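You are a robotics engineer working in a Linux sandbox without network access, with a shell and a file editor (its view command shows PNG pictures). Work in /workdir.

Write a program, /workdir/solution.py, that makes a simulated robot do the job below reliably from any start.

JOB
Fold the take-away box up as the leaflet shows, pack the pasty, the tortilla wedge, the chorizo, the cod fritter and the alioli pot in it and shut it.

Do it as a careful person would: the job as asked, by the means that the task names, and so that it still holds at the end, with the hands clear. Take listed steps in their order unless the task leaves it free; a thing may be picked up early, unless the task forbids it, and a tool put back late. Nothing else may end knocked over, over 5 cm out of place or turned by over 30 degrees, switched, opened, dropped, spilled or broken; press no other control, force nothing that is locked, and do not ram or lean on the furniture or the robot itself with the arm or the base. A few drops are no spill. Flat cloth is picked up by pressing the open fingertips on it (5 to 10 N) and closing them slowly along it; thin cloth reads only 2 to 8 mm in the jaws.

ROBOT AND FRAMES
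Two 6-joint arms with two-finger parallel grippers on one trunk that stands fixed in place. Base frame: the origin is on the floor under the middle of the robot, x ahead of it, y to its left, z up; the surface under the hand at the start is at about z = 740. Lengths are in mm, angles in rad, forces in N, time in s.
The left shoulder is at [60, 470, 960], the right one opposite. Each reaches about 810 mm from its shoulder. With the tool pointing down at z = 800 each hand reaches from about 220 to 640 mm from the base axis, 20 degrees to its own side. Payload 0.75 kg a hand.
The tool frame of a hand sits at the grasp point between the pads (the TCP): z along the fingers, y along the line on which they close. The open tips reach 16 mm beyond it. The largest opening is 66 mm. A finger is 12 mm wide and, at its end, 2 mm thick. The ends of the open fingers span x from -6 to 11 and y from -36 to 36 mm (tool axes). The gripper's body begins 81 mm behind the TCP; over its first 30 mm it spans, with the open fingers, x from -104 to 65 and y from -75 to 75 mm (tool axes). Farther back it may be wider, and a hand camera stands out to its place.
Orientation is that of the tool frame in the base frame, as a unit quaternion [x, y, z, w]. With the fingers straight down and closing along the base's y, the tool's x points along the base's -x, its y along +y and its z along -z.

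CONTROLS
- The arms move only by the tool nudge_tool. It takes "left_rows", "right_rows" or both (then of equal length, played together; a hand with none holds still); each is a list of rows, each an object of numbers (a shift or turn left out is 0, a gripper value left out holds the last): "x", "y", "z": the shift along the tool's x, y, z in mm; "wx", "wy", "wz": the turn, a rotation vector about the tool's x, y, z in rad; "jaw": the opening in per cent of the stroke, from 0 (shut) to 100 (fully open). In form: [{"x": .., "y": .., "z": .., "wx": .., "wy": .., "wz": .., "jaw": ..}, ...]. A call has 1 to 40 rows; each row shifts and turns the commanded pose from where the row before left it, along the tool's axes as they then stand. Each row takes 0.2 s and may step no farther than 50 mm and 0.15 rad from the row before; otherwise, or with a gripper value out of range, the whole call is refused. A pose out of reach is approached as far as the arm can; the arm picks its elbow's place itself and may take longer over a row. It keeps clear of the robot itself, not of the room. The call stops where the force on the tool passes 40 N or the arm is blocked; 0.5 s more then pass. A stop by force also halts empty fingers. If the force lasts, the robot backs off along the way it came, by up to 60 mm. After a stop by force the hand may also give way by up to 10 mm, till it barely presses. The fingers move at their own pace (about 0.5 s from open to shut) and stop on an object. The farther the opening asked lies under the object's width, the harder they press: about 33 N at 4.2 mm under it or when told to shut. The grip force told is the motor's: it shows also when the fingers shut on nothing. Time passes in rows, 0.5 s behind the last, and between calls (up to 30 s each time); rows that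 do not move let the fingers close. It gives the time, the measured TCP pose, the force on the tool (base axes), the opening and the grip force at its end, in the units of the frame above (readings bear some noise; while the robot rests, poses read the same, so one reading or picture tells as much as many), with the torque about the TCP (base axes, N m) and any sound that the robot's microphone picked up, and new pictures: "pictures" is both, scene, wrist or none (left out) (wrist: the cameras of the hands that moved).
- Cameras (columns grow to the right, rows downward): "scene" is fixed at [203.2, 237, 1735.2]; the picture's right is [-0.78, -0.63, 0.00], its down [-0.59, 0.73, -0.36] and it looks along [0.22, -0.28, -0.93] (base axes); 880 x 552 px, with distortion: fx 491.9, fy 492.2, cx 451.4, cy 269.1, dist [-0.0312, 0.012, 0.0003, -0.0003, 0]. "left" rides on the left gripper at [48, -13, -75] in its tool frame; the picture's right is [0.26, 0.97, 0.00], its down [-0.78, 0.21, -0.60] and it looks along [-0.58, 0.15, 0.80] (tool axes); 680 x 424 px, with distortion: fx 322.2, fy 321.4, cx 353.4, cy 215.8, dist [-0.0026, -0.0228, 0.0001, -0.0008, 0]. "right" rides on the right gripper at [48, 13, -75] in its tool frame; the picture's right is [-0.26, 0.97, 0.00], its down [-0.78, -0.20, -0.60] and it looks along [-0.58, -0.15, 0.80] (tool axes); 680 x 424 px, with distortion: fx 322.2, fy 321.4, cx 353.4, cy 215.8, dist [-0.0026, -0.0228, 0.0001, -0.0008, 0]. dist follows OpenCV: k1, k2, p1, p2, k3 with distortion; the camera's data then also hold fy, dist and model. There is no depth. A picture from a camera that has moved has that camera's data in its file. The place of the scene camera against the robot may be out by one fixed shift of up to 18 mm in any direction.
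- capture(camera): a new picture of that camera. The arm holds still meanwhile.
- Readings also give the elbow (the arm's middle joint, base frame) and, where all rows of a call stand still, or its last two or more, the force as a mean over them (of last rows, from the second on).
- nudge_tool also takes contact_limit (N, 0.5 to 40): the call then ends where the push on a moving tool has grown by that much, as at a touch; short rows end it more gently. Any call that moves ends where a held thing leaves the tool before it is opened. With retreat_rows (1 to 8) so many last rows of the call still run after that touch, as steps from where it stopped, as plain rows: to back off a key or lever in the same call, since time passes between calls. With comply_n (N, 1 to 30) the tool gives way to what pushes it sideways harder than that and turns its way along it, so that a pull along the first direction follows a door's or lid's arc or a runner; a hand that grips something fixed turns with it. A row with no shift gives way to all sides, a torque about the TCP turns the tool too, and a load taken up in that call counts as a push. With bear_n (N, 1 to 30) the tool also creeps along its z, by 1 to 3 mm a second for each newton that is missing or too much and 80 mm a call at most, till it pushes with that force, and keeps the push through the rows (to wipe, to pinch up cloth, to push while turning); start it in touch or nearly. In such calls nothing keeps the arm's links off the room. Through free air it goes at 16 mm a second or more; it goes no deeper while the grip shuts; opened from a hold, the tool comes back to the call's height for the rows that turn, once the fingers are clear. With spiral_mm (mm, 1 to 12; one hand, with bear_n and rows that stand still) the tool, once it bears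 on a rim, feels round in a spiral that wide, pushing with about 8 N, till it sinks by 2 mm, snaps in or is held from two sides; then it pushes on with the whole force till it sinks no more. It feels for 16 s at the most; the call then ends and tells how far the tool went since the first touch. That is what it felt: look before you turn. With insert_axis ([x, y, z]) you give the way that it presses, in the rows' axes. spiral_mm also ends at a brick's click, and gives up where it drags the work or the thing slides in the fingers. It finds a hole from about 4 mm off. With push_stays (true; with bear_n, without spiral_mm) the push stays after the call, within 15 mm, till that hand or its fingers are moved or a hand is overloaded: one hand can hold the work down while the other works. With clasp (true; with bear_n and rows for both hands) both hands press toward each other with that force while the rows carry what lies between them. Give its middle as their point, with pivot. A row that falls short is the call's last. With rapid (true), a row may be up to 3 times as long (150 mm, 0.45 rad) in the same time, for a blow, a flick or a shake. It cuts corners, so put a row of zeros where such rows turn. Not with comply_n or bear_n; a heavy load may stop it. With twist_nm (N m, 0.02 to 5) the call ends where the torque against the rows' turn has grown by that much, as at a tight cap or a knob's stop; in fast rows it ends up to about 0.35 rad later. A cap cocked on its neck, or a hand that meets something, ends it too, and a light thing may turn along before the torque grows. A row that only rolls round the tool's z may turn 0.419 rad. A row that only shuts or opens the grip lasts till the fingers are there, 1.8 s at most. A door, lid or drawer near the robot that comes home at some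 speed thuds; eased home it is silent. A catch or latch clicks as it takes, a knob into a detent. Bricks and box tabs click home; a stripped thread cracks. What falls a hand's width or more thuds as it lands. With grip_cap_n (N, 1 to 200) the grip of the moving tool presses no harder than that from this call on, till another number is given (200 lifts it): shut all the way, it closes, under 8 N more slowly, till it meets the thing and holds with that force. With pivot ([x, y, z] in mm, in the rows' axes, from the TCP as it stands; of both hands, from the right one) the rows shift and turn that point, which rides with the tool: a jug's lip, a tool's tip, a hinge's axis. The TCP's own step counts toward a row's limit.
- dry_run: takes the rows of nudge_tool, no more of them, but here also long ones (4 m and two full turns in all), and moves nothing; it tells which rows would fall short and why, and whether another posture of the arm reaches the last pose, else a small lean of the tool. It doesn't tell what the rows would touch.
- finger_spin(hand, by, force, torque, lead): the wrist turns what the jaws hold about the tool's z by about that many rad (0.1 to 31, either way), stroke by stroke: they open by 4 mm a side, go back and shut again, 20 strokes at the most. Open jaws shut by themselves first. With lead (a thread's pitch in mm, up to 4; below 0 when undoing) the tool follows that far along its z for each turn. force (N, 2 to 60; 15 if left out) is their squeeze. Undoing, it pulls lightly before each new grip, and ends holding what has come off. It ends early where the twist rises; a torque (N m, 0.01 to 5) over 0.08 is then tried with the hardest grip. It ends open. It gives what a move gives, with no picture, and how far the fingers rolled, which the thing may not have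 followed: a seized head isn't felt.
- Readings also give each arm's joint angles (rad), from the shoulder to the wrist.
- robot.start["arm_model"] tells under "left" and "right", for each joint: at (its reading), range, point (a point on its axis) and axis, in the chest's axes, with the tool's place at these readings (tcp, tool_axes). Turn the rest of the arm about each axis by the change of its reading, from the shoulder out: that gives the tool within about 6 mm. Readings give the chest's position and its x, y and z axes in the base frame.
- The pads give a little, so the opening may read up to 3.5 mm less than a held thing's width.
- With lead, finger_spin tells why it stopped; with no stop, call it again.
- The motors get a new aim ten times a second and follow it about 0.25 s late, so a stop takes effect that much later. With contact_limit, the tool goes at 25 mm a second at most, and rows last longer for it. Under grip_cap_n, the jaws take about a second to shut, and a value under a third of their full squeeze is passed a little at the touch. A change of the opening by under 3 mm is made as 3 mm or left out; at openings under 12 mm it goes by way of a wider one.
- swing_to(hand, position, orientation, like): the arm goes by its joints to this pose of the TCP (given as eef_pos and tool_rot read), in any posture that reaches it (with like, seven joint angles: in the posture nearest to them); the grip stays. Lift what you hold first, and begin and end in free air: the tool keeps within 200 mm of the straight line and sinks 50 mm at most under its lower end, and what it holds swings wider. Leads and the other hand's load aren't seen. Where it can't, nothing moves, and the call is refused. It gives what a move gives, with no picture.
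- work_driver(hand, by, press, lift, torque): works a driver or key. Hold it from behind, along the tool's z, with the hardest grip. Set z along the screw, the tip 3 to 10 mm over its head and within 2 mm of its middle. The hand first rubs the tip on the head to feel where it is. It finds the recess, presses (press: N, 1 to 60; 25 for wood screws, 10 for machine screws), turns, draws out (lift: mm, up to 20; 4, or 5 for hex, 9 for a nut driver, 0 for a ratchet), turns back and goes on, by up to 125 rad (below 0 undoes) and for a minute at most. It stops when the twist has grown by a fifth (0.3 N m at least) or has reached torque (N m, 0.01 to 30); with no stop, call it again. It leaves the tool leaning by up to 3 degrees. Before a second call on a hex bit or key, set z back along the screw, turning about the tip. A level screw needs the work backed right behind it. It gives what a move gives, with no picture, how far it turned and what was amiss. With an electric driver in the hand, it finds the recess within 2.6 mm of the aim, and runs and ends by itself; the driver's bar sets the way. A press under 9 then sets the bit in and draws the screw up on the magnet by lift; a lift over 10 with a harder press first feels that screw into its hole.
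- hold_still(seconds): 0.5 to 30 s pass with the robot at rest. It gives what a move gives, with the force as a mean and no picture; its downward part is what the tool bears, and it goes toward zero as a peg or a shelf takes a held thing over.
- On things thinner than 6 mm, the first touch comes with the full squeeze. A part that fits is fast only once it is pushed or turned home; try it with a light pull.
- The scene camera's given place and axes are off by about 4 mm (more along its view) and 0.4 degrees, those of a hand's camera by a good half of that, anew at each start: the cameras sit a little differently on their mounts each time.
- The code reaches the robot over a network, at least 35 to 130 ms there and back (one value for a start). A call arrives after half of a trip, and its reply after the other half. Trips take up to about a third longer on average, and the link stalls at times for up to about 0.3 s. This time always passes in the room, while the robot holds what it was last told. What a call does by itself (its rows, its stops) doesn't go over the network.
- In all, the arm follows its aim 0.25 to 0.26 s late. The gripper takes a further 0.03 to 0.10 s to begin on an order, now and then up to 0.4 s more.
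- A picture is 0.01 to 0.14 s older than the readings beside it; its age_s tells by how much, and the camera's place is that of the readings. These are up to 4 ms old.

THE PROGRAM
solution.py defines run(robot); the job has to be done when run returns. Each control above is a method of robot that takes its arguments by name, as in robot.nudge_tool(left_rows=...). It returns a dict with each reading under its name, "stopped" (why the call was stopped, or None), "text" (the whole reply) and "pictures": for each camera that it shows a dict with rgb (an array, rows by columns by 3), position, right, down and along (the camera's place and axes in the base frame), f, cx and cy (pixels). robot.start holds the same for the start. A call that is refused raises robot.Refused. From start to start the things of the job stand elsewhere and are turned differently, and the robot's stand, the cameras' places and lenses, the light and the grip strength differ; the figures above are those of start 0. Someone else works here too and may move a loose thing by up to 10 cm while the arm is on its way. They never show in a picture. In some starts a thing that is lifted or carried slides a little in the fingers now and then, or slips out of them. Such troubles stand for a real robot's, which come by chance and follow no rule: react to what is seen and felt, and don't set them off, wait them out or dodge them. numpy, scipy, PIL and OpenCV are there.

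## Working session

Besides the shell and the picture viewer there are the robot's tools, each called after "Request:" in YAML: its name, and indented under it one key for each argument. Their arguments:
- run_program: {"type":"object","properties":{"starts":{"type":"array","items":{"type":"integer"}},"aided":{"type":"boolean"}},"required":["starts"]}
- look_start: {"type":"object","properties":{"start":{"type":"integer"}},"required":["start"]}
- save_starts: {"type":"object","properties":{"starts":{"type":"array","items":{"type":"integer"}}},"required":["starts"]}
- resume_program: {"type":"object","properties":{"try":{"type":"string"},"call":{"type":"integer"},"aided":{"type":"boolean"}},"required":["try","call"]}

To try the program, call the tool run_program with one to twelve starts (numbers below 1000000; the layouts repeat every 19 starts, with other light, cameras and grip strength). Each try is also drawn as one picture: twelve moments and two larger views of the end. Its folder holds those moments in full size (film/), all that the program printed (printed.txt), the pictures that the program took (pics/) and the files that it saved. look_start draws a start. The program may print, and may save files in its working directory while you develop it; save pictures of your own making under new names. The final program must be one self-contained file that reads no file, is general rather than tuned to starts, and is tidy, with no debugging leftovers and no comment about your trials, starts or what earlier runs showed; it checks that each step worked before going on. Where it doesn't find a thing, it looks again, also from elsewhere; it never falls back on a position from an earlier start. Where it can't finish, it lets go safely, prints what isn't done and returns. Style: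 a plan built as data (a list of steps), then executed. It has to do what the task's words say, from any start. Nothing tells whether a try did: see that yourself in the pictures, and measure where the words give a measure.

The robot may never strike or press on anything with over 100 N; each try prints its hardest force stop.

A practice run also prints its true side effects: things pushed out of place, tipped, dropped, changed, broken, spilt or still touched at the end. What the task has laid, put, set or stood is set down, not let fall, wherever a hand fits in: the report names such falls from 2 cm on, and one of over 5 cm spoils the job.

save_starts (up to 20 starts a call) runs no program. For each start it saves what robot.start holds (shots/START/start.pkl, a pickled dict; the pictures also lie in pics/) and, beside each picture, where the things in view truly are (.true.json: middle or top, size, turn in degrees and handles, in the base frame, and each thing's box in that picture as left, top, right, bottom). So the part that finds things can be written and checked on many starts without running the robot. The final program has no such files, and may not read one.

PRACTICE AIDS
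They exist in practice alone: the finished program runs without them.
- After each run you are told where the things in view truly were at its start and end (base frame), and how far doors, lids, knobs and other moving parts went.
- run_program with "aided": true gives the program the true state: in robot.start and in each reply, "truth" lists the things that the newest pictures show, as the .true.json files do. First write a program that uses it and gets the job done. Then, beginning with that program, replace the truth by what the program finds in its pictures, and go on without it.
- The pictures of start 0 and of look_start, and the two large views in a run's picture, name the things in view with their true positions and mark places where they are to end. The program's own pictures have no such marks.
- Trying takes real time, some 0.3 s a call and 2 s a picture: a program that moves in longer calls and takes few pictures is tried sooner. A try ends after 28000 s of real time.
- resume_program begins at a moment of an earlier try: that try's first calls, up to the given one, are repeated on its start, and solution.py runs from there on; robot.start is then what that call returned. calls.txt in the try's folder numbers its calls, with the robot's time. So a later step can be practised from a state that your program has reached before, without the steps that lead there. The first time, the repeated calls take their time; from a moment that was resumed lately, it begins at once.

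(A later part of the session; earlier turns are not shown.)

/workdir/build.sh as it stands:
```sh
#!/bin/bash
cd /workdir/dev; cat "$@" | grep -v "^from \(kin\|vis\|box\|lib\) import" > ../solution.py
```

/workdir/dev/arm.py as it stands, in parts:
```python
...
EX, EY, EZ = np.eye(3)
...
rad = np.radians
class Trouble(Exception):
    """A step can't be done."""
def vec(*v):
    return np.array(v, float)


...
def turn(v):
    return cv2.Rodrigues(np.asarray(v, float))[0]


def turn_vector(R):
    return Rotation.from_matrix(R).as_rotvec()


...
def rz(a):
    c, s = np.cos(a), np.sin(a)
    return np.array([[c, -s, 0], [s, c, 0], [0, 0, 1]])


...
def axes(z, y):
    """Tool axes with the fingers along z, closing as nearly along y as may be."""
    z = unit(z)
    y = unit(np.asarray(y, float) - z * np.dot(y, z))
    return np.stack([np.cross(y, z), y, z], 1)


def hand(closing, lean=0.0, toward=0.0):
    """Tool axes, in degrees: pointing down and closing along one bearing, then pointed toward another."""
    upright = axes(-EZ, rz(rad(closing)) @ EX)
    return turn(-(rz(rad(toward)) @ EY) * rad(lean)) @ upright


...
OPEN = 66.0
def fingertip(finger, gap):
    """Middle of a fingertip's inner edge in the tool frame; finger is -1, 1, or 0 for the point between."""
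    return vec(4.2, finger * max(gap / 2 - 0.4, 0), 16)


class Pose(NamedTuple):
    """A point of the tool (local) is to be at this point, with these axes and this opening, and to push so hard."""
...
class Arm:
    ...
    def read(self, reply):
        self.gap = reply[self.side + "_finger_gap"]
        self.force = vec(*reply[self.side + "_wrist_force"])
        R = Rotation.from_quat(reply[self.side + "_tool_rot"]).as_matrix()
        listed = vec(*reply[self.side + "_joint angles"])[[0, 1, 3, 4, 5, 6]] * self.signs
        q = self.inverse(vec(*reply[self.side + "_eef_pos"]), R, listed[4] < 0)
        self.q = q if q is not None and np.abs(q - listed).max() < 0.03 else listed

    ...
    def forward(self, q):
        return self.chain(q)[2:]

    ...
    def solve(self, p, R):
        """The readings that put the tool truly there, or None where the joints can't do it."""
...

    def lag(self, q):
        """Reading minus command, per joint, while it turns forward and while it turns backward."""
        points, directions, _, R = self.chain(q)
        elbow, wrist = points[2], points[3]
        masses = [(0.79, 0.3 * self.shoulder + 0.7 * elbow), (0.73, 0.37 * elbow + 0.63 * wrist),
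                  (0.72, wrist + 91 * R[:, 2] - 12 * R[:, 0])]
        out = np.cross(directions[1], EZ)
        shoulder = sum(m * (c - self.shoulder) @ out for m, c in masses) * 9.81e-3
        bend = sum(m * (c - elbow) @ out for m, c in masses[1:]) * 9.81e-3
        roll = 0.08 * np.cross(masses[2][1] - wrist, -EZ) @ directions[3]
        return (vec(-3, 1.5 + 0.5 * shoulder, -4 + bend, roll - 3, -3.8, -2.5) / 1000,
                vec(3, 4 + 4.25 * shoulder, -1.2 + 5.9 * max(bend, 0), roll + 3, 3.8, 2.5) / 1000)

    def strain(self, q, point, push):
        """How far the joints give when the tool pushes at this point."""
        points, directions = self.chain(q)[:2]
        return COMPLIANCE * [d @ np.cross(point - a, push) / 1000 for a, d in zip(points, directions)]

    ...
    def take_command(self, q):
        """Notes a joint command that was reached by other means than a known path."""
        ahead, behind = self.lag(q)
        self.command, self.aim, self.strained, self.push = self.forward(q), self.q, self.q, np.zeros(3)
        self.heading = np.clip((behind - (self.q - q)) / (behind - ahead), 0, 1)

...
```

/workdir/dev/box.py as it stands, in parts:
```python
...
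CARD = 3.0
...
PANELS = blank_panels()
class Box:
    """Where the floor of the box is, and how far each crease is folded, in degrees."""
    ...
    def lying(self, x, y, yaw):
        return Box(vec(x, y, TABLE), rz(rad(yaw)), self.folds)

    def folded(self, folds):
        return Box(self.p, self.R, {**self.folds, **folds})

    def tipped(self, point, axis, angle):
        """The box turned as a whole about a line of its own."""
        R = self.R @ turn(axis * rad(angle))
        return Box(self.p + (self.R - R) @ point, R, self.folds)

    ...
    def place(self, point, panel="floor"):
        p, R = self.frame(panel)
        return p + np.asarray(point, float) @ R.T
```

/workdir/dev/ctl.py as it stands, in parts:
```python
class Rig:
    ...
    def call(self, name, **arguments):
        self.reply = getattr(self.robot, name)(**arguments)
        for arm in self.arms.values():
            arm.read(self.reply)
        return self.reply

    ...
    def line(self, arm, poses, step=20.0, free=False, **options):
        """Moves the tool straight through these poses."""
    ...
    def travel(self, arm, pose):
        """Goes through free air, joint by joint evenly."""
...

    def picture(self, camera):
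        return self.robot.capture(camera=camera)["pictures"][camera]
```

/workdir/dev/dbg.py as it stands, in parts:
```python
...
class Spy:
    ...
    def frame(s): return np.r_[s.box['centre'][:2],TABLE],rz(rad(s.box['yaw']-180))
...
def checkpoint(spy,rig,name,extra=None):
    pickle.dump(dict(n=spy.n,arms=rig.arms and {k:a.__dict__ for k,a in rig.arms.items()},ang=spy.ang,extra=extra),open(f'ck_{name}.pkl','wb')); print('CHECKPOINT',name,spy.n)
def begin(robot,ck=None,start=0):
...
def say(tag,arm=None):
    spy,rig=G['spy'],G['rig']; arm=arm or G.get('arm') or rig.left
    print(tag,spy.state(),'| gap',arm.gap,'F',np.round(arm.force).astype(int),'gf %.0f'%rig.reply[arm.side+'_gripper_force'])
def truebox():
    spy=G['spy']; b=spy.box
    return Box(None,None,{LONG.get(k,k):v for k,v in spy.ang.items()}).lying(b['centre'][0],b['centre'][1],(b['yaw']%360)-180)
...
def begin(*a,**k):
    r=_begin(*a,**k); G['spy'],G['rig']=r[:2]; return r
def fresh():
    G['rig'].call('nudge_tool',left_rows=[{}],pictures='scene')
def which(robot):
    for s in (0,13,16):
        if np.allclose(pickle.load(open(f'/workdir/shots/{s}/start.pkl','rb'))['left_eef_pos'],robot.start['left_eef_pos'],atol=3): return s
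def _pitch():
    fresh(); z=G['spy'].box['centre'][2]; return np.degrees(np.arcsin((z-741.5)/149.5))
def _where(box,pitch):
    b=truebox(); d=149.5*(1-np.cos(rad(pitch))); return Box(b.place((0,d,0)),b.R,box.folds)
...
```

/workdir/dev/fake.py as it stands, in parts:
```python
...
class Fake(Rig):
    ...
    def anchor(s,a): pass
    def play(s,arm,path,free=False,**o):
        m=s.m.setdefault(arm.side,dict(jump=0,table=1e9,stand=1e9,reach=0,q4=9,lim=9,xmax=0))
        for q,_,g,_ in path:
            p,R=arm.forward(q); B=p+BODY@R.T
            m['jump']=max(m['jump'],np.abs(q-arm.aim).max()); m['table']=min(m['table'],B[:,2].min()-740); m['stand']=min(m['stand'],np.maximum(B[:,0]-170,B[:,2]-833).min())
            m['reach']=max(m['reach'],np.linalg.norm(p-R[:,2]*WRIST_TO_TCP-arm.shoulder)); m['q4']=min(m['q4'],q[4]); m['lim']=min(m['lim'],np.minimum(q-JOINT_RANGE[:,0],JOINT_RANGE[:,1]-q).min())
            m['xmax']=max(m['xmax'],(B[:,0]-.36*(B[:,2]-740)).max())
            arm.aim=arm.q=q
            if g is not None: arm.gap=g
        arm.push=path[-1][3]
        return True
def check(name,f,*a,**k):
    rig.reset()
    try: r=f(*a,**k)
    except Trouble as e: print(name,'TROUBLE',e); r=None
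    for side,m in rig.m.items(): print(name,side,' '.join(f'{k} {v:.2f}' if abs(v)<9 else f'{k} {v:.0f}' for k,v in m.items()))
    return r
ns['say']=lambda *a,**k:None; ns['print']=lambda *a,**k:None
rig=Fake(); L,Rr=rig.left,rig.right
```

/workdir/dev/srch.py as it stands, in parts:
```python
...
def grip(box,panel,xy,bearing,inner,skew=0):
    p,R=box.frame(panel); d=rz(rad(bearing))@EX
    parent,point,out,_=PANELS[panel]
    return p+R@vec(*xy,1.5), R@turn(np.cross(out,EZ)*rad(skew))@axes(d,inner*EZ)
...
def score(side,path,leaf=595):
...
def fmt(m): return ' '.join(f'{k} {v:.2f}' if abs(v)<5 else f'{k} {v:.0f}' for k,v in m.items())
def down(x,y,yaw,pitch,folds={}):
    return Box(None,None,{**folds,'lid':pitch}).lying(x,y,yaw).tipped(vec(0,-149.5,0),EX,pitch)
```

```bash
cd /workdir/dev; cat > s1.py <<'E'
from srch import *
for panel,sg,inner,xs in (('near side',-1,-1,(390,430)),('far side',1,1,(345,370,390))):
  res=[]
  for x,y,Y,sl,skew in itertools.product(xs,(300,),(60,),(30,45,60),(20,30,40)):
    bearing=(0-sl) if sg<0 else 180+sl; worst=(9,None)
    for pitch,yaw in ((20,-4),(20,4),(32,-4),(32,4)):
        b=down(x,y,yaw,pitch); xy=(sg*(144.5-22*np.cos(rad(sl))-6),Y)
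        p,R=grip(b,panel,xy,bearing,inner,skew)
        path=[((p-R[:,2]*50,R),50)]+[(grip(b.folded({panel:a}),panel,xy,bearing,inner),3) for a in np.linspace(skew,140,12)]
        s,m=score('left',path)
        if s<worst[0]: worst=(s,m)
    res.append((worst[0],(x,y,Y,sl,inner,skew),worst[1]))
  res.sort(key=lambda r:-r[0])
  for x in xs:
    for sk in (20,30,40):
      for r in [r for r in res if r[1][0]==x and r[1][5]==sk][:1]: print(panel,'%.2f'%r[0],r[1],fmt(r[2]))
print('ears')
for name,sx,sy in (('near front ear',-1,1),('far front ear',1,1),('near back ear',-1,-1),('far back ear',1,-1)):
  for x,inner in itertools.product((345,390,430),(1,-1)):
    side=name.split()[0]+' side'; b=Box(None,None,{side:82,'lid':35}).lying(x,300,0)
    path=[(grip(b.folded({name:a}),name,(sx*127,sy*131),180 if sx>0 else 0,inner),3) for a in np.linspace(0,150,12)]
    s,m=score('left',path)
    if s>-1: print(name,x,inner,'%.2f'%s,fmt(m))
print('liner')
for x,y,inner,sl in itertools.product((390,430),(260,300),(1,-1),(0,20,-20)):
    path=[(grip(down(x,y,0,p),'liner',(0,178),-90+sl,inner),3) for p in (27,20)]+[(grip(down(x,y,0,p,{'rim':a/2,'liner':a/2}),'liner',(0,178),-90+sl,inner),3) for p,a in zip((15,10,5,0,0,0,0,0,0),np.linspace(20,145,9))]
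    s,m=score('left',path)
    if s>0: print(x,y,inner,sl,'%.2f'%s,fmt(m))
E
python3 s1.py
```

```text
near side -0.67 (390, 300, 60, 60, -1, 20) reach 261 q4lo 0.71 lim 0.08 jump 0.54 table 58 stand -17 leaf 220
near side -0.26 (390, 300, 60, 60, -1, 30) reach 261 q4lo 0.71 lim 0.08 jump 0.53 table 71 stand -6 leaf 220
near side 0.15 (390, 300, 60, 60, -1, 40) reach 261 q4lo 0.71 lim 0.11 jump 0.49 table 86 stand 3.73 leaf 220
near side -0.12 (430, 300, 60, 60, -1, 20) reach 221 q4lo 0.71 lim 0.18 jump 0.42 table 58 stand -3.06 leaf 180
near side 0.20 (430, 300, 60, 60, -1, 30) reach 221 q4lo 0.71 lim 0.19 jump 0.39 table 71 stand 4.95 leaf 180
near side 0.61 (430, 300, 60, 60, -1, 40) reach 211 q4lo 0.42 lim 0.29 jump 0.48 table 137 stand 58 leaf 198
far side -0.25 (345, 300, 60, 60, 1, 20) reach 30 q4lo 0.83 lim 0.21 jump 0.37 table 58 stand 132 leaf -6
far side 0.48 (345, 300, 60, 60, 1, 30) reach 41 q4lo 0.83 lim 0.29 jump 0.34 table 71 stand 132 leaf 12
far side 1.11 (345, 300, 60, 60, 1, 40) reach 79 q4lo 0.52 lim 0.58 jump 0.40 table 137 stand 130 leaf 74
far side -1.25 (370, 300, 60, 60, 1, 20) reach 5 q4lo 0.83 lim 0.09 jump 0.36 table 58 stand 150 leaf -31
far side -0.52 (370, 300, 60, 60, 1, 30) reach 16 q4lo 0.83 lim 0.18 jump 0.33 table 71 stand 150 leaf -13
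far side 0.14 (370, 300, 60, 60, 1, 40) reach 30 q4lo 0.83 lim 0.27 jump 0.30 table 86 stand 150 leaf 3.57
far side -2.05 (390, 300, 60, 60, 1, 20) reach -15 q4lo 0.84 lim -0.05 jump 0.41 table 58 stand 170 leaf -51
far side -1.32 (390, 300, 60, 60, 1, 30) reach -3.44 q4lo 0.84 lim 0.07 jump 0.33 table 71 stand 170 leaf -33
far side -0.66 (390, 300, 60, 60, 1, 40) reach 10 q4lo 0.84 lim 0.18 jump 0.30 table 86 stand 170 leaf -16
ears
near front ear 345 -1 -0.22 reach 376 q4lo 0.26 lim 0.30 jump 0.25 table 59 stand 22 leaf 275
near front ear 390 -1 0.02 reach 334 q4lo 0.30 lim 0.46 jump 0.25 table 59 stand 31 leaf 230
near front ear 430 -1 0.29 reach 297 q4lo 0.36 lim 0.59 jump 0.24 table 59 stand 67 leaf 190
far front ear 345 -1 2.16 reach 166 q4lo 0.91 lim 0.70 jump 0.25 table 59 stand 190 leaf 99
far front ear 390 -1 2.16 reach 122 q4lo 1.01 lim 0.59 jump 0.25 table 59 stand 235 leaf 54
far front ear 430 -1 0.57 reach 82 q4lo 1.10 lim 0.48 jump 0.25 table 59 stand 275 leaf 14
near back ear 345 1 0.89 reach 238 q4lo 0.51 lim 0.78 jump 0.26 table 59 stand 22 leaf 275
near back ear 390 1 1.23 reach 213 q4lo 0.55 lim 0.82 jump 0.25 table 59 stand 31 leaf 230
near back ear 430 1 1.43 reach 188 q4lo 0.59 lim 0.76 jump 0.25 table 59 stand 67 leaf 190
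far back ear 345 1 2.16 reach 74 q4lo 1.05 lim 0.46 jump 0.25 table 59 stand 190 leaf 99
far back ear 390 1 1.21 reach 36 q4lo 1.16 lim 0.33 jump 0.25 table 59 stand 235 leaf 54
far back ear 430 1 0.08 reach 2.34 q4lo 1.27 lim 0.17 jump 0.25 table 59 stand 275 leaf 14
liner
390 260 -1 0 0.57 reach 158 q4lo 0.64 lim 0.45 jump 0.53 table 14 stand 159 leaf 117
390 260 -1 -20 0.21 reach 103 q4lo 1.10 lim 0.32 jump 0.33 table 5 stand 191 leaf 77
390 300 -1 0 0.57 reach 181 q4lo 0.65 lim 0.49 jump 0.55 table 14 stand 159 leaf 117
390 300 -1 -20 0.21 reach 122 q4lo 1.10 lim 0.36 jump 0.34 table 5 stand 191 leaf 77
430 260 -1 0 0.57 reach 126 q4lo 0.72 lim 0.38 jump 0.46 table 14 stand 199 leaf 77
430 260 -1 -20 0.21 reach 69 q4lo 1.19 lim 0.23 jump 0.30 table 5 stand 231 leaf 37
430 300 -1 0 0.57 reach 147 q4lo 0.73 lim 0.43 jump 0.48 table 14 stand 199 leaf 77
430 300 -1 -20 0.21 reach 87 q4lo 1.20 lim 0.27 jump 0.30 table 5 stand 231 leaf 37
```

```bash
cd /workdir/dev; cat > fold.py <<'E'


def steps(*marks, by=5.0):
    """Values that run from each mark to the next in even steps, without the first."""
    return np.concatenate([np.linspace(a, b, int(abs(b - a) / by) + 2)[1:] for a, b in zip(marks, marks[1:])])


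class Crease:
    """The plane across a crease, for one hand: out runs toward the free edge of the unfolded panel."""

    def __init__(self, box, panel, inner, shift=(0, 0, 0)):
        parent, point, out, _ = PANELS[panel]
        self.origin = box.place(point + shift, parent)
        R = box.frame(parent)[1]
        self.out, self.up, self.inner = R @ out, R[:, 2], inner

    def way(self, angle):
        return np.cos(rad(angle)) * self.out + np.sin(rad(angle)) * self.up

    def on(self, angle, r, lift=0.0):
        """A point of the panel, r from the crease and lift above its middle plane."""
        return self.origin + r * self.way(angle) + lift * self.way(angle + 90)

    def tool(self, angle):
        """Jaws across the crease, the fingers pointing at it along the panel as folded by this angle."""
        return axes(-self.way(angle), self.inner * self.way(angle + 90))


class Grip(NamedTuple):
    """A hold on the faces of a panel: where the fingertips lie on the flat blank, and where they point."""
    panel: str
    spot: tuple
    bearing: float
    inner: int

    def pose(self, box, back=0.0, gap=None, push=np.zeros(3)):
        p, R = box.frame(self.panel)
        tool = R @ axes(rz(rad(self.bearing)) @ EX, self.inner * EZ)
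        return Pose(p + R @ vec(*self.spot, CARD / 2) - back * tool[:, 2], tool, gap=gap, push=push)


FLAP = Grip("flap", (0, -355), 90, 1)


def slide(rig, arm, box, goal, closing=0):
    """Presses both fingertips on the floor of the box and takes it along to the goal."""

    def pose(b, z, press=0):
        return Pose(b.place(z * EZ), hand(b.yaw + closing), gap=OPEN, push=-press * EZ)

    rig.travel(arm, pose(box, 75))
    rig.line(arm, [pose(box, 10)], step=15)
    rig.line(arm, [pose(box, CARD), pose(box, CARD, 12)], step=3)
    rig.line(arm, [pose(goal, CARD, 12)], step=10)
    rig.line(arm, [pose(goal, CARD), pose(goal, 10), pose(goal, 75)], step=15)


def lift_lid(rig, box, top=90, x=-20):
    """The left hand holds the back wall down while one right finger bears on the end of the flap and raises it."""
    left, right = rig.left, rig.right

    def pin(z, press=0):
        return Pose(box.place((x, -125, z)), box.R @ hand(180, 33, -90), vec(-0.6, 0, 16), OPEN, -press * EZ)

    rig.travel(left, pin(70))
    rig.line(left, [pin(12)], step=15)
    rig.line(left, [pin(CARD), pin(CARD, 22)], step=3)
    crease, length = Crease(box, "lid", 1, (x, 0, 0)), 233

    def tip(angle, back=-2, lift=-1.0, down=0, push=0, tool=None):
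        return Pose(crease.on(angle, length + back, lift), crease.tool(tool or 77 - angle / 3), fingertip(-1, OPEN), OPEN,
                    -down * EZ - push * crease.way(angle))

    rig.travel(right, tip(0, 10, 80))
    rig.line(right, [tip(0, 10, 8)], step=15)
    rig.line(right, [tip(0, 8), tip(0, 8, down=16)], step=3)
    rig.line(right, [tip(0, down=16)] + [tip(0, down=d, push=19) for d in (16, 13, 10, 7, 4, 2, 0)]
             + [tip(a, push=19) for a in np.r_[steps(0, 3, by=1), steps(3, 29, by=2.5)]], step=12); say('raised', right)
    rig.line(right, [tip(a, push=19) for a in steps(29, 9, by=4)] + [tip(9), tip(9, 14), tip(0, 14, 4, tool=55)]); say('back', right)

    def hook(a):
        return tip(a, np.interp(a, (0, 40), (-6, -26)), tool=np.interp(a, (40, 90), (55, 22)))

    rig.line(right, [tip(0, -6, 4, tool=55)] + [hook(a) for a in steps(0, top, by=4)]); say('top', right)
    rig.line(right, [hook(a) for a in steps(top, 38, by=6)], step=30)
    rig.line(right, [FLAP.pose(box.folded({"lid": 45}), gap=g) for g in (OPEN, 0, 0, 0)], grip_cap_n=200); say('held', right)
    rig.line(left, [pin(CARD), pin(10), pin(90)], step=15); say('lid', right)
    return box.folded({"lid": 45})


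def floated(box, pitch):
    """The box with its lid flat on the table and its floor pitched up about the lid's crease."""
    return box.tipped(vec(0, -149.5, 0), EX, pitch).folded({"lid": pitch})


def lid_down(rig, box, goal):
    """The right hand lays the lid on the table, so that the floor floats, and holds it there."""
    slopes = steps(box.folds["lid"], 0, by=4)
    poses = [FLAP.pose(box.folded({"lid": a, "flap": max(65 - 1.3 * a, 0)})) for a in slopes]
    flat = goal.folded({"lid": 0, "flap": 65})
    rig.line(rig.right, poses + [FLAP.pose(flat), FLAP.pose(flat, push=-14 * EZ)], step=15)


def lid_up(rig, box):
    poses = [FLAP.pose(box.folded({"lid": a, "flap": max(65 - 1.2 * a, 15)})) for a in steps(-4, 45, by=4)]
    rig.line(rig.right, poses, step=15)


def fold_side(rig, box, pitch, grip, skew=35):
    arm = rig.left

    def at(angle, dip=0.0, **options):
        return grip.pose(floated(box, pitch - dip).folded({grip.panel: angle}), **options)

    rig.travel(arm, at(skew, 4, back=75, gap=OPEN))
    rig.line(arm, [at(skew, 4)], step=15); say('around')
    rig.line(arm, [at(skew, 4, gap=0)] * 4, grip_cap_n=200); say('shut')
    rig.line(arm, [at(a, 2) for a in steps(skew, 142)], step=30); say('over')
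    rig.line(arm, [at(a) for a in steps(142, 80, by=7)], step=30)
    rig.line(arm, [at(80, gap=30)] * 2 + [at(80, back=80)]); say('free')


NEAR = Grip("near side", (-125, 60), -55, -1)
FAR = Grip("far side", (125, 60), 235, 1)
E
cat >> dbg.py <<'E'
def seen_floated():
    pitch=_pitch(); return _where(truebox(),pitch),pitch
E
cat > e6.py <<'E'
def run(robot):
    spy,rig,_=begin(robot,start=which(robot)); L,R=rig.left,rig.right
    try:
        rig.anchor(L); rig.anchor(R)
        b=truebox(); slide(rig,L,b,b.lying(380,350,-3)); fresh(); say('slid')
        b=lift_lid(rig,truebox()); fresh(); say('lid')
        checkpoint(spy,rig,'lid')
        lid_down(rig,b,b.lying(440,300,0)); b,pitch=seen_floated(); say(f'down {pitch:.0f}',R)
        fold_side(rig,b,pitch,NEAR); fresh(); say('near')
        flat=b.lying(345,300,0).folded({'lid':0,'flap':65})
        rig.line(R,[FLAP.pose(b.folded({'lid':0,'flap':65})),FLAP.pose(flat),FLAP.pose(flat,push=-14*EZ)],step=15); b,pitch=seen_floated(); say(f'down {pitch:.0f}',R)
        fold_side(rig,b,pitch,FAR); fresh(); say('far')
        checkpoint(spy,rig,'sides')
    except Trouble as e: print(e)
    finally: pickle.dump(spy.log,open('log.pkl','wb'))
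E
../build.sh arm.py ctl.py box.py fold.py; cat > f1.py <<'E'
from fake import *
b=check('lid',lift_lid,rig,Box(None,None).lying(400,330,0))
check('down',lid_down,rig,b,b.lying(440,300,0))
check('near',fold_side,rig,b.lying(440,300,0),33,NEAR)
check('far',fold_side,rig,b.lying(345,300,0),33,FAR)
E
python3 f1.py; ../build.sh arm.py ctl.py box.py fold.py dbg.py e6.py
```

```text
lid left jump 0.06 table 28 stand 131 reach 559 q4 0.57 lim 0.49 xmax 429
lid right jump 0.25 table 61 stand 149 reach 573 q4 0.53 lim 0.35 xmax 479
down right jump 0.12 table 69 stand 169 reach 511 q4 0.67 lim 0.40 xmax 516
near left jump 0.39 table 119 stand 48 reach 407 q4 0.41 lim 0.30 xmax 422
far left jump 0.26 table 126 stand 132 reach 547 q4 0.45 lim 0.34 xmax 543
```

Request:
run_program:
  starts: [0]
  aided: true

```text
start 0: the program ran to its end; ended at 89 s after 33 calls; force stops 4, the hardest at 64 N; side effects: tapas box flap is still touched; picture: runs/039_start0/film.png
truly, at the start (base frame, mm): take-away box middle [458.0, 229.0, 741.0], turned 180.0 degrees; pasty middle [328.0, -305.0, 754.0], turned -86.0 degrees; take-away box inside top [458.0, 227.0, 743.0], turned 180.0 degrees; tortilla wedge middle [390.0, -305.0, 757.0], turned -90.0 degrees; chorizo middle [452.0, -305.0, 756.0], turned -96.0 degrees; cod fritter middle [510.0, -305.0, 758.0], turned -82.0 degrees; alioli pot middle [572.0, -305.0, 759.0], turned -90.0 degrees; black order tray middle [450.0, -305.0, 746.0], turned -90.0 degrees; take-away box right back ear middle [338.0, 104.0, 741.0], turned to 0.0 degrees (shut 90.0, open 0.0); take-away box right lid wing middle [347.0, -20.0, 741.0], turned to 0.0 degrees (shut 90.0, open 0.0); take-away box lid flap middle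 [458.0, -133.0, 741.0], turned to 0.0 degrees (shut 90.0, open 0.0); take-away box back wall middle [458.0, 103.0, 741.0], turned to -0.0 degrees (shut 90.0, open 0.0); take-away box lid middle [458.0, -17.0, 741.0], turned to 0.0 degrees (shut 90.0, open 0.0); take-away box right side middle [338.0, 229.0, 741.0], turned to 0.0 degrees (shut 90.0, open 0.0); take-away box left lid wing middle [569.0, -21.0, 741.0], turned to 0.0 degrees (shut 90.0, open 0.0); take-away box left back ear middle [578.0, 104.0, 741.0], turned to 0.0 degrees (shut 90.0, open 0.0)
truly, at the end (base frame, mm): take-away box middle [353.0, 312.0, 742.0], turned 179.0 degrees; pasty middle [328.0, -305.0, 754.0], turned -86.0 degrees; take-away box inside top [353.0, 310.0, 744.0], turned 179.0 degrees; tortilla wedge middle [390.0, -305.0, 757.0], turned -90.0 degrees; chorizo middle [452.0, -305.0, 756.0], turned -96.0 degrees; cod fritter middle [510.0, -305.0, 758.0], turned -82.0 degrees; alioli pot middle [572.0, -305.0, 759.0], turned -90.0 degrees; take-away box lid flap middle [348.0, -41.0, 758.0], turned to 59.7 degrees (shut 90.0, open 0.0); take-away box front wall middle [355.0, 437.0, 742.0], turned to 0.1 degrees (shut 90.0, open 0.0); take-away box wall top middle [356.0, 465.0, 742.0], turned to 0.0 degrees (shut 90.0, open 0.0); take-away box inner wall middle [356.0, 492.0, 742.0], turned to 0.0 degrees (shut 90.0, open 0.0); take-away box lid middle [350.0, 65.0, 741.0], turned to 1.4 degrees (shut 90.0, open 0.0); take-away box right front ear middle [235.0, 441.0, 742.0], turned to 1.1 degrees (shut 90.0, open 0.0); take-away box left lid wing middle [461.0, 60.0, 742.0], turned to 0.0 degrees (shut 90.0, open 0.0); take-away box right lid wing middle [239.0, 64.0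, 742.0], turned to 0.3 degrees (shut 90.0, open 0.0); take-away box left front ear middle [476.0, 437.0, 742.0], turned to 0.5 degrees (shut 90.0, open 0.0)
truly, parts that move: take-away box right back ear turns from 90 (shut) to 0 (open) degrees: 0 at the start, 0 to 0 on the way, 0 at the end; take-away box right lid wing turns from 90 (shut) to 0 (open) degrees: 0 at the start, 0 to 0.3 on the way, 0.3 at the end; take-away box lid flap turns from 90 (shut) to 0 (open) degrees: 0 at the start, 0 to 63.7 on the way, 59.7 at the end; take-away box back wall turns from 90 (shut) to 0 (open) degrees: -0 at the start, -2.7 to -0 on the way, -0.8 at the end; take-away box lid turns from 90 (shut) to 0 (open) degrees: 0 at the start, 0 to 89.2 on the way, 1.4 at the end; take-away box right side turns from 90 (shut) to 0 (open) degrees: 0 at the start, 0 to 0 on the way, -0 at the end; take-away box left lid wing turns from 90 (shut) to 0 (open) degrees: 0 at the start, 0 to 0 on the way, 0 at the end; take-away box left back ear turns from 90 (shut) to 0 (open) degrees: 0 at the start, 0 to 0 on the way, 0 at the end
slid #8 box [409, 309, 742] y-177 t0  | gap 66.1 F [-1  0 -6] gf 0
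raised #16 box [409, 312, 741] y-177 t0 flap=3 lid=27 | gap 66.1 F [ 2 -8 -2] gf 0
back #17 box [410, 312, 741] y-177 t0 lid=6 | gap 66.1 F [1 0 3] gf 0
top #18 box [410, 312, 741] y-177 t0 flap=2 lid=89 | gap 66.1 F [ -8 -11   1] gf 0
held #20 box [410, 312, 741] y-177 t0 lid=44 | gap 1.7 F [ 0 -1  5] gf 33
lid #21 box [410, 313, 742] y-177 t0 lid=43 | gap 1.7 F [2 0 4] gf 33
lid #22 box [410, 313, 742] y-177 t0 flap=2 lid=43 | gap 66.1 F [ 0 -1 -6] gf 0
CHECKPOINT lid 22
down 1 #24 box [433, 306, 743] y-179 t0 flap=62 back=-3 lid=2 | gap 2.2 F [-5 -4 20] gf 33
stop: stopped in row 24 (left hand): the force on the tool passed its limit at 64 N (the readings are from after the stop); the commanded pose is now the measured one
stop: stopped in row 5 (left hand): the force on the tool passed its limit at 45 N (the readings are from after the stop); the commanded pose is now the measured one
around #26 box [434, 305, 742] y-179 t0 flap=64 back=-3? | gap 65.8 F [-3 -1  4] gf 0
stop: stopped in row 4 (left hand): the force on the tool passed its limit at 40 N (the readings are from after the stop); the commanded pose is now the measured one
shut #27 box [434, 305, 742] y-179 t0 flap=64 back=-3? | gap 0.0 F [-2  1  7] gf 0
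stop: stopped in row 3 (left hand): the force on the tool passed its limit at 40 N (the readings are from after the stop); the commanded pose is now the measured one
over #28 box [434, 305, 742] y-179 t0 flap=64 back=-3? | gap 0.0 F [-1 -2  2] gf 0
free #30 box [435, 306, 742] y-179 t0 flap=64 | gap 30.0 F [-3 -2 -5] gf 0
near #31 box [435, 306, 742] y-179 t0 flap=64 | gap 30.0 F [-1 -1 -6] gf 0
down 0 #33 box [353, 312, 742] y179 t0 flap=60 | gap 2.0 F [2 1 9] gf 33
the left hand can't reach [510. 433. 764.]
```

```bash
cd /workdir/dev
cat > s1.py <<'E'
from srch import *
def rolled(b,edge,a): return b.tipped(vec(edge,0,0),EY*np.sign(edge),a)
for panel,sg,xs,edge in (('near side',-1,(390,420),144.5),('far side',1,(360,390),-96.5)):
  res=[]
  for x,y,Y,sl,skew,inner,roll in itertools.product(xs,(300,),(50,),(0,20,40,55),(20,30),(1,-1),(25,)):
    bearing=(0-sl) if sg<0 else 180+sl; worst=(9,None)
    for dr,yaw in ((-4,-4),(-4,4),(3,-4),(3,4)):
        b=Box(None,None).lying(x,y,yaw); xy=(sg*(144.5-20*np.cos(rad(sl))-4),Y)
        p,R=grip(rolled(b,edge,roll+dr),panel,xy,bearing,inner,skew)
        path=[((p-R[:,2]*50,R),50)]+[(grip(rolled(b,edge,(roll+dr)*t).folded({panel:skew+(1-t)*40}),panel,xy,bearing,inner),3) for t in (1,.5)]+[(grip(b.folded({panel:a}),panel,xy,bearing,inner),3) for a in np.linspace(skew+40,142,9)]
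        s,m=score('left',path)
        if s<worst[0]: worst=(s,m)
    res.append((worst[0],(x,y,Y,sl,inner,skew),worst[1]))
  res.sort(key=lambda r:-r[0])
  for x in xs:
    for sk in (20,30):
      for r in [r for r in res if r[1][0]==x and r[1][5]==sk][:2]: print(panel,'%.2f'%r[0],r[1],fmt(r[2]))
print('liner')
for x,y,inner,edge,skew in itertools.product((390,),(260,300),(-1,),(96.5,-96.5),(20,35)):
    b=Box(None,None).lying(x,y,0)
    path=[(grip(rolled(b,edge,25*t).folded({'rim':a/2,'liner':a/2}),'liner',(0,183),-90,inner),3) for t,a in zip((1,.7,.35,0,0,0,0,0,0),np.linspace(skew,140,9))]
    s,m=score('left',path); print(x,y,inner,edge,skew,'%.2f'%s,fmt(m))
print('right')
for x,y,edge,rho in itertools.product((390,),(300,),(144.5,96.5,-96.5),(30,43)):
    b=Box(None,None,{'lid':rho}).lying(x,y,0)
    s,m=score('right',[(grip(rolled(b,edge,a),'flap',(0,-355),90,1),3) for a in (0,8,16,25)]); print(x,y,edge,rho,'%.2f'%s,fmt(m))
E
python3 s1.py
```

```text
near side -0.48 (390, 300, 50, 40, -1, 20) reach 200 q4lo 0.70 lim -0.01 jump 0.59 table -6 stand -12 leaf 150
near side -0.74 (390, 300, 50, 55, -1, 20) reach 191 q4lo 1.00 lim 0.34 jump 0.34 table -18 stand 2.54 leaf 142
near side -0.23 (390, 300, 50, 40, -1, 30) reach 175 q4lo 0.74 lim 0.23 jump 0.40 table -6 stand 14 leaf 124
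near side -0.74 (390, 300, 50, 55, -1, 30) reach 191 q4lo 1.00 lim 0.38 jump 0.29 table -18 stand 19 leaf 142
near side -0.23 (420, 300, 50, 40, -1, 20) reach 145 q4lo 0.75 lim 0.23 jump 0.44 table -6 stand 20 leaf 94
near side -0.74 (420, 300, 50, 55, -1, 20) reach 162 q4lo 1.02 lim 0.34 jump 0.33 table -18 stand 26 leaf 112
near side -0.23 (420, 300, 50, 40, -1, 30) reach 145 q4lo 0.75 lim 0.31 jump 0.38 table -6 stand 37 leaf 94
near side -0.67 (420, 300, 50, 0, 1, 30) reach 106 q4lo 0.17 lim 0.32 jump 1.02 table 17 stand 33 leaf 82
far side -0.74 (360, 300, 50, 55, 1, 20) reach 33 q4lo 1.05 lim 0.19 jump 0.31 table -18 stand 125 leaf -0.98
far side -0.82 (360, 300, 50, 40, 1, 20) reach 7 q4lo 0.76 lim 0.14 jump 0.43 table -6 stand 91 leaf -20
far side -0.22 (360, 300, 50, 20, 1, 30) reach 30 q4lo 0.26 lim 0.05 jump 0.84 table 8 stand 48 leaf 28
far side -0.23 (360, 300, 50, 40, 1, 30) reach 32 q4lo 0.75 lim 0.29 jump 0.38 table -6 stand 91 leaf 17
far side -1.24 (390, 300, 50, 55, 1, 20) reach 3.34 q4lo 1.06 lim 0.06 jump 0.31 table -18 stand 155 leaf -31
far side -16.91 (390, 300, 50, 55, -1, 20) reach -0.44 q4lo 1.05 lim 0.04 jump 6 table -14 stand 149 leaf -34
far side -0.51 (390, 300, 50, 40, 1, 30) reach 2.22 q4lo 0.76 lim 0.15 jump 0.37 table -6 stand 121 leaf -13
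far side -0.74 (390, 300, 50, 55, 1, 30) reach 23 q4lo 1.06 lim 0.18 jump 0.27 table -18 stand 155 leaf -8
liner
390 260 -1 96.5 20 0.22 reach 155 q4lo 0.66 lim 0.38 jump 0.52 table 5 stand 159 leaf 89
390 260 -1 96.5 35 1.19 reach 154 q4lo 0.66 lim 0.50 jump 0.46 table 30 stand 159 leaf 85
390 260 -1 -96.5 20 0.36 reach 167 q4lo 0.66 lim 0.50 jump 0.52 table 9 stand 121 leaf 121
390 260 -1 -96.5 35 1.06 reach 167 q4lo 0.66 lim 0.51 jump 0.58 table 30 stand 106 leaf 121
390 300 -1 96.5 20 0.22 reach 138 q4lo 0.67 lim 0.35 jump 0.52 table 5 stand 159 leaf 89
390 300 -1 96.5 35 1.19 reach 139 q4lo 0.66 lim 0.46 jump 0.44 table 30 stand 159 leaf 85
390 300 -1 -96.5 20 0.36 reach 189 q4lo 0.67 lim 0.47 jump 0.52 table 9 stand 121 leaf 121
390 300 -1 -96.5 35 1.19 reach 189 q4lo 0.66 lim 0.55 jump 0.53 table 30 stand 106 leaf 121
right
390 300 144.5 30 2.02 reach 78 q4lo 0.76 lim 0.48 jump 0.29 table 88 stand 159 leaf 81
390 300 144.5 43 0.41 reach 12 q4lo 0.67 lim 0.35 jump 0.34 table 150 stand 159 leaf 75
390 300 96.5 30 2.09 reach 82 q4lo 0.76 lim 0.46 jump 0.27 table 88 stand 159 leaf 78
390 300 96.5 43 0.64 reach 19 q4lo 0.67 lim 0.35 jump 0.30 table 150 stand 159 leaf 72
390 300 -96.5 30 1.46 reach 164 q4lo 0.59 lim 0.62 jump 0.35 table 88 stand 84 leaf 144
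390 300 -96.5 43 -0.72 reach 122 q4lo 0.16 lim 0.69 jump 0.45 table 150 stand 85 leaf 165
```

```bash
cd /workdir/dev; cat > s1.py <<'E'
from srch import *
def rolled(b,edge,a): return b.tipped(vec(edge,0,0),EY*np.sign(edge),a)
for panel,sg,xs,edge in (('near side',-1,(390,420,445),144.5),('far side',1,(340,360,380),-96.5)):
  res=[]
  for x,y,Y,sl,skew,inner,roll in itertools.product(xs,(270,320),(-40,0,40),(-15,0,15,28),(32,),(1,-1),(27,)):
    bearing=(0-sl) if sg<0 else 180+sl; worst=(9,None)
    for dr,yaw in ((-3,-4),(3,4)):
        b=Box(None,None).lying(x,y,yaw); xy=(sg*(144.5-20*np.cos(rad(sl))-2),Y)
        p,R=grip(rolled(b,edge,roll+dr),panel,xy,bearing,inner,skew)
        path=[((p-R[:,2]*50,R),50)]+[(grip(rolled(b,edge,(roll+dr)*t).folded({panel:skew+(1-t)*40}),panel,xy,bearing,inner),3) for t in (1,.5)]+[(grip(b.folded({panel:a}),panel,xy,bearing,inner),3) for a in np.linspace(skew+40,140,9)]
        s,m=score('left',path)
        s=min(m['reach']/30,(m['q4lo']-.3)/.2,(m['lim']-.04)/.15,(.9-m['jump'])/.3,m['table']/12,m['stand']/20,m['leaf']/20) if s>-50 else s
        if s<worst[0]: worst=(s,m)
    res.append((worst[0],(x,y,Y,sl,inner,skew),worst[1]))
  res.sort(key=lambda r:-r[0])
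  for x in xs:
    for y in (270,320):
      for r in [r for r in res if r[1][0]==x and r[1][1]==y][:2]: print(panel,'%.2f'%r[0],r[1],fmt(r[2]))
E
python3 s1.py
```

```text
near side 0.67 (390, 270, 0, -15, 1, 32) reach 93 q4lo 0.66 lim 0.32 jump 0.33 table 17 stand 13 leaf 127
near side 0.57 (390, 270, 40, -15, 1, 32) reach 114 q4lo 0.67 lim 0.37 jump 0.33 table 17 stand 11 leaf 125
near side 0.67 (390, 320, 0, -15, 1, 32) reach 118 q4lo 0.57 lim 0.38 jump 0.39 table 17 stand 13 leaf 127
near side 0.57 (390, 320, 40, -15, 1, 32) reach 135 q4lo 0.58 lim 0.42 jump 0.38 table 17 stand 11 leaf 125
near side 1.38 (420, 270, 0, -15, 1, 32) reach 68 q4lo 0.66 lim 0.26 jump 0.32 table 17 stand 34 leaf 97
near side 1.38 (420, 270, 40, -15, 1, 32) reach 85 q4lo 0.59 lim 0.30 jump 0.36 table 17 stand 37 leaf 94
near side 1.38 (420, 320, -40, -15, 1, 32) reach 76 q4lo 0.64 lim 0.28 jump 0.33 table 17 stand 32 leaf 100
near side 1.35 (420, 320, 0, -15, 1, 32) reach 92 q4lo 0.57 lim 0.32 jump 0.37 table 17 stand 34 leaf 97
near side 1.35 (445, 270, 40, -15, 1, 32) reach 63 q4lo 0.59 lim 0.24 jump 0.35 table 17 stand 54 leaf 69
near side 0.97 (445, 270, 0, -15, 1, 32) reach 45 q4lo 0.76 lim 0.19 jump 0.28 table 17 stand 61 leaf 67
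near side 1.36 (445, 320, 0, -15, 1, 32) reach 69 q4lo 0.57 lim 0.26 jump 0.36 table 17 stand 53 leaf 72
near side 1.02 (445, 320, -40, -15, 1, 32) reach 47 q4lo 0.74 lim 0.19 jump 0.28 table 17 stand 64 leaf 64
far side 0.45 (340, 270, 40, 28, 1, 32) reach 103 q4lo 0.39 lim 0.16 jump 0.63 table 9 stand 49 leaf 89
far side 0.08 (340, 270, 0, 0, -1, 32) reach 2.79 q4lo 0.32 lim 0.19 jump 0.81 table 23 stand 56 leaf 60
far side 0.71 (340, 320, 40, 28, 1, 32) reach 55 q4lo 0.51 lim 0.42 jump 0.51 table 9 stand 54 leaf 56
far side 0.62 (340, 320, 40, -15, -1, 32) reach 18 q4lo 0.50 lim 0.21 jump 0.53 table 17 stand 45 leaf 60
far side 0.41 (360, 270, 40, 28, 1, 32) reach 84 q4lo 0.38 lim 0.19 jump 0.61 table 9 stand 56 leaf 69
far side -0.02 (360, 270, 0, 28, 1, 32) reach 78 q4lo 0.32 lim 0.04 jump 0.68 table 9 stand 59 leaf 66
far side 0.71 (360, 320, 40, 28, 1, 32) reach 35 q4lo 0.51 lim 0.35 jump 0.51 table 9 stand 74 leaf 36
far side 0.48 (360, 320, 0, 28, 1, 32) reach 81 q4lo 0.40 lim 0.24 jump 0.59 table 9 stand 59 leaf 66
far side 0.40 (380, 270, 40, 28, 1, 32) reach 64 q4lo 0.38 lim 0.23 jump 0.63 table 9 stand 76 leaf 49
far side 0.11 (380, 270, 0, 28, 1, 32) reach 59 q4lo 0.32 lim 0.08 jump 0.71 table 9 stand 79 leaf 46
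far side 0.50 (380, 320, 40, 28, 1, 32) reach 15 q4lo 0.52 lim 0.28 jump 0.51 table 9 stand 94 leaf 16
far side 0.47 (380, 320, 0, 28, 1, 32) reach 62 q4lo 0.39 lim 0.28 jump 0.62 table 9 stand 79 leaf 46
```

```bash
cd /workdir/dev; python3 - <<'E'
s=open('ctl.py').read()
a=s.index('    def play('); b=s.index('    def picture')
s=s[:a]+'''    def play(self, paths, free=False, **options):
        """Runs each arm along its path of (joint readings, their strain, opening, push), a row for each."""
        for first in range(0, len(next(iter(paths.values()))), 40):
            rows, ends = {}, {}
            for arm, path in paths.items():
                joints, strains, gaps, pushes = zip(*path[first:first + 40])
                strained = np.add(joints, strains)
                commands = arm.commands(strained, arm.q if free and not first else arm.strained)
                rows[arm.side + "_rows"] = arm.rows(commands, gaps)
                ends[arm] = arm.forward(commands[-1]), joints[-1], strained[-1], pushes[-1]
            reply = self.call("nudge_tool", **rows, **options)
            stop = reply["stopped"] or next((reply[key] for key in reply if "out of reach" in key), None)
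            if stop:
                for arm in paths:
                    arm.take_command(arm.q)
                raise Trouble(stop)
            for arm, end in ends.items():
                arm.command, arm.aim, arm.strained, arm.push = end

    def together(self, moves, step=20.0, **options):
        """Moves each tool straight through its poses, in step with the other."""
        paths = {arm: [] for arm in moves}
        now = {arm: (*arm.pose(arm.aim), arm.push) for arm in moves}
        for poses in zip(*moves.values()):
            count = 1
            for (p, R, before), (target, Q, local, _, push) in zip(now.values(), poses):
                count = max(count, np.linalg.norm(target - p - R @ local) / step, np.linalg.norm(push - before) / 7,
                            np.linalg.norm(turn_vector(R.T @ Q)) * max(150 / step, 9))
            count = int(np.ceil(count))
            for arm, (target, Q, local, gap, push) in zip(moves, poses):
                p, R, before = now[arm]
                start, swing = p + R @ local, turn_vector(R.T @ Q)
                for t in np.arange(1, count + 1) / count:
                    S, point, force = R @ turn(swing * t), start + (target - start) * t, before + (push - before) * t
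                    q = arm.reach(point - S @ local, S)
                    paths[arm].append((q, arm.strain(q, point, force), gap, force))
                now[arm] = target - Q @ local, Q, push
        self.play(paths, **options)

    def line(self, arm, poses, **options):
        self.together({arm: poses}, **options)

    def travel(self, arm, pose):
        """Goes through free air, joint by joint evenly."""
        change = arm.reach(pose.point - pose.axes @ pose.local, pose.axes) - arm.aim
        count = int(np.ceil(max(np.abs(change[:3]).sum() / 0.07, np.abs(change[3:]).sum() / 0.09, 1)))
        path = [(arm.aim + change * t, np.zeros(6), pose.gap, np.zeros(3)) for t in np.arange(1, count + 1) / count]
        self.play({arm: path}, free=True)

'''+s[b:]
open('ctl.py','w').write(s)
s=open('arm.py').read()
s=s.replace('''    def lag(self, q):''','''    def reach(self, p, R):
        q = self.solve(p, R)
        if q is None:
            raise Trouble(f"the {self.side} hand can't reach {np.round(p)}")
        return q

    def lag(self, q):''')
open('arm.py','w').write(s)
s=open('fake.py').read()
s=s.replace('''    def play(s,arm,path,free=False,**o):
''','''    def play(s,paths,free=False,**o):
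        for arm,path in paths.items(): s.play1(arm,path)
    def play1(s,arm,path):
''')
open('fake.py','w').write(s)
s=open('fold.py').read()
a=s.index('def floated'); s=s[:a]
s=s.replace('top=90','top=58').replace("steps(top, 38, by=6)","steps(top, 20, by=6)").replace('''box.folded({"lid": 45}), gap=g''','''box.folded({"lid": 27, "flap": 8}), gap=g''').replace('return box.folded({"lid": 45})','return box.folded({"lid": 27, "flap": 8})')
s=s.replace("tool=np.interp(a, (40, 90), (55, 22))","tool=np.interp(a, (20, 60), (55, 42))")
s+='''def rolled(box, edge, angle):
    """The box rolled about a lengthwise edge that stays on the table."""
    return box.tipped(vec(edge, 0, 0), EY * np.sign(edge), angle)


def take_askew(rig, box, grip, edge, folds, roll=27, skew=32):
    """The right hand rolls the box to bring a panel off the table; the left takes it and both lay the box down again."""
    left, right = rig.left, rig.right
    rig.line(right, [FLAP.pose(rolled(box, edge, a)) for a in steps(0, roll)]); fresh(); say('rolled', right)

    def at(tilt, angle, **options):
        return grip.pose(rolled(box, edge, tilt).folded(folds(angle)), **options)

    rig.travel(left, at(roll - 2, skew, back=75, gap=OPEN))
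    rig.line(left, [at(roll - 2, skew)], step=15); say('around')
    rig.line(left, [at(roll - 2, skew, gap=0)] * 4, grip_cap_n=200, pictures='both'); say('shut')
    tilts = steps(roll - 2, 0, by=3)
    rig.together({left: [at(a, skew + (roll - 2 - a) * 1.4) for a in tilts],
                  right: [FLAP.pose(rolled(box, edge, a)) for a in tilts]}, step=30); say('laid')
    return skew + (roll - 2) * 1.4


def fold_side(rig, box, grip, edge):
    arm = rig.left

    def at(angle, **options):
        return grip.pose(box.folded({grip.panel: angle}), **options)

    angle = take_askew(rig, box, grip, edge, lambda a: {grip.panel: a})
    rig.line(arm, [at(a, push=-3 * EZ) for a in steps(angle, 143)], step=30); say('over')
    rig.line(arm, [at(a) for a in steps(143, 80, by=7)], step=30)
    rig.line(arm, [at(80, gap=30)] * 2 + [at(80, back=80)]); say('free')


def drag(rig, box, x, y, yaw=0):
    goal = box.lying(x, y, yaw)
    rig.line(rig.right, [FLAP.pose(goal)], step=15)
    return goal


NEAR = Grip("near side", (-123, 0), 15, 1)
FAR = Grip("far side", (124, 40), 205, 1)
'''
open('fold.py','w').write(s)
E
cat >> dbg.py <<'E'
def seen(box):
    fresh(); t=truebox(); return Box(t.p,t.R,box.folds)
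E
cat > e6.py <<'E'
def run(robot):
    spy,rig,_=begin(robot,start=which(robot)); L,R=rig.left,rig.right
    try:
        rig.anchor(L); rig.anchor(R)
        b=truebox(); slide(rig,L,b,b.lying(380,350,-3)); fresh(); say('slid')
        b=lift_lid(rig,truebox()); fresh(); say('lid')
        checkpoint(spy,rig,'lid')
        b=seen(drag(rig,b,425,320)); say('dragged')
        fold_side(rig,b,NEAR,144.5); fresh(); say('near')
        b=seen(drag(rig,b,350,335)); say('dragged')
        fold_side(rig,b,FAR,-96.5); fresh(); say('far')
        checkpoint(spy,rig,'sides')
    except Trouble as e: print(e)
    finally: pickle.dump(spy.log,open('log.pkl','wb'))
E
sed -i "s/^ns\['say'\]=/ns['fresh']=ns['say']=/" fake.py
../build.sh arm.py ctl.py box.py fold.py; cat > f1.py <<'E'
from fake import *
b=check('lid',lift_lid,rig,Box(None,None).lying(400,330,0))
b=drag(rig,b,425,320)
check('near',fold_side,rig,b,NEAR,144.5)
b=drag(rig,b,350,335)
check('far',fold_side,rig,b,FAR,-96.5)
E
python3 f1.py; ../build.sh arm.py ctl.py box.py fold.py dbg.py e6.py
```

```text
lid left jump 0.06 table 28 stand 131 reach 559 q4 0.57 lim 0.49 xmax 429
lid right jump 0.33 table 61 stand 149 reach 533 q4 0.53 lim 0.39 xmax 479
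near right jump 0.16 table 90 stand 194 reach 562 q4 0.72 lim 0.30 xmax 556
near left jump 0.22 table 9 stand 29 reach 507 q4 0.60 lim 0.27 xmax 485
far right jump 0.27 table 90 stand 52 reach 418 q4 0.41 lim 0.46 xmax 411
far left jump 0.45 table 3.63 stand 83 reach 537 q4 0.44 lim 0.35 xmax 535
```

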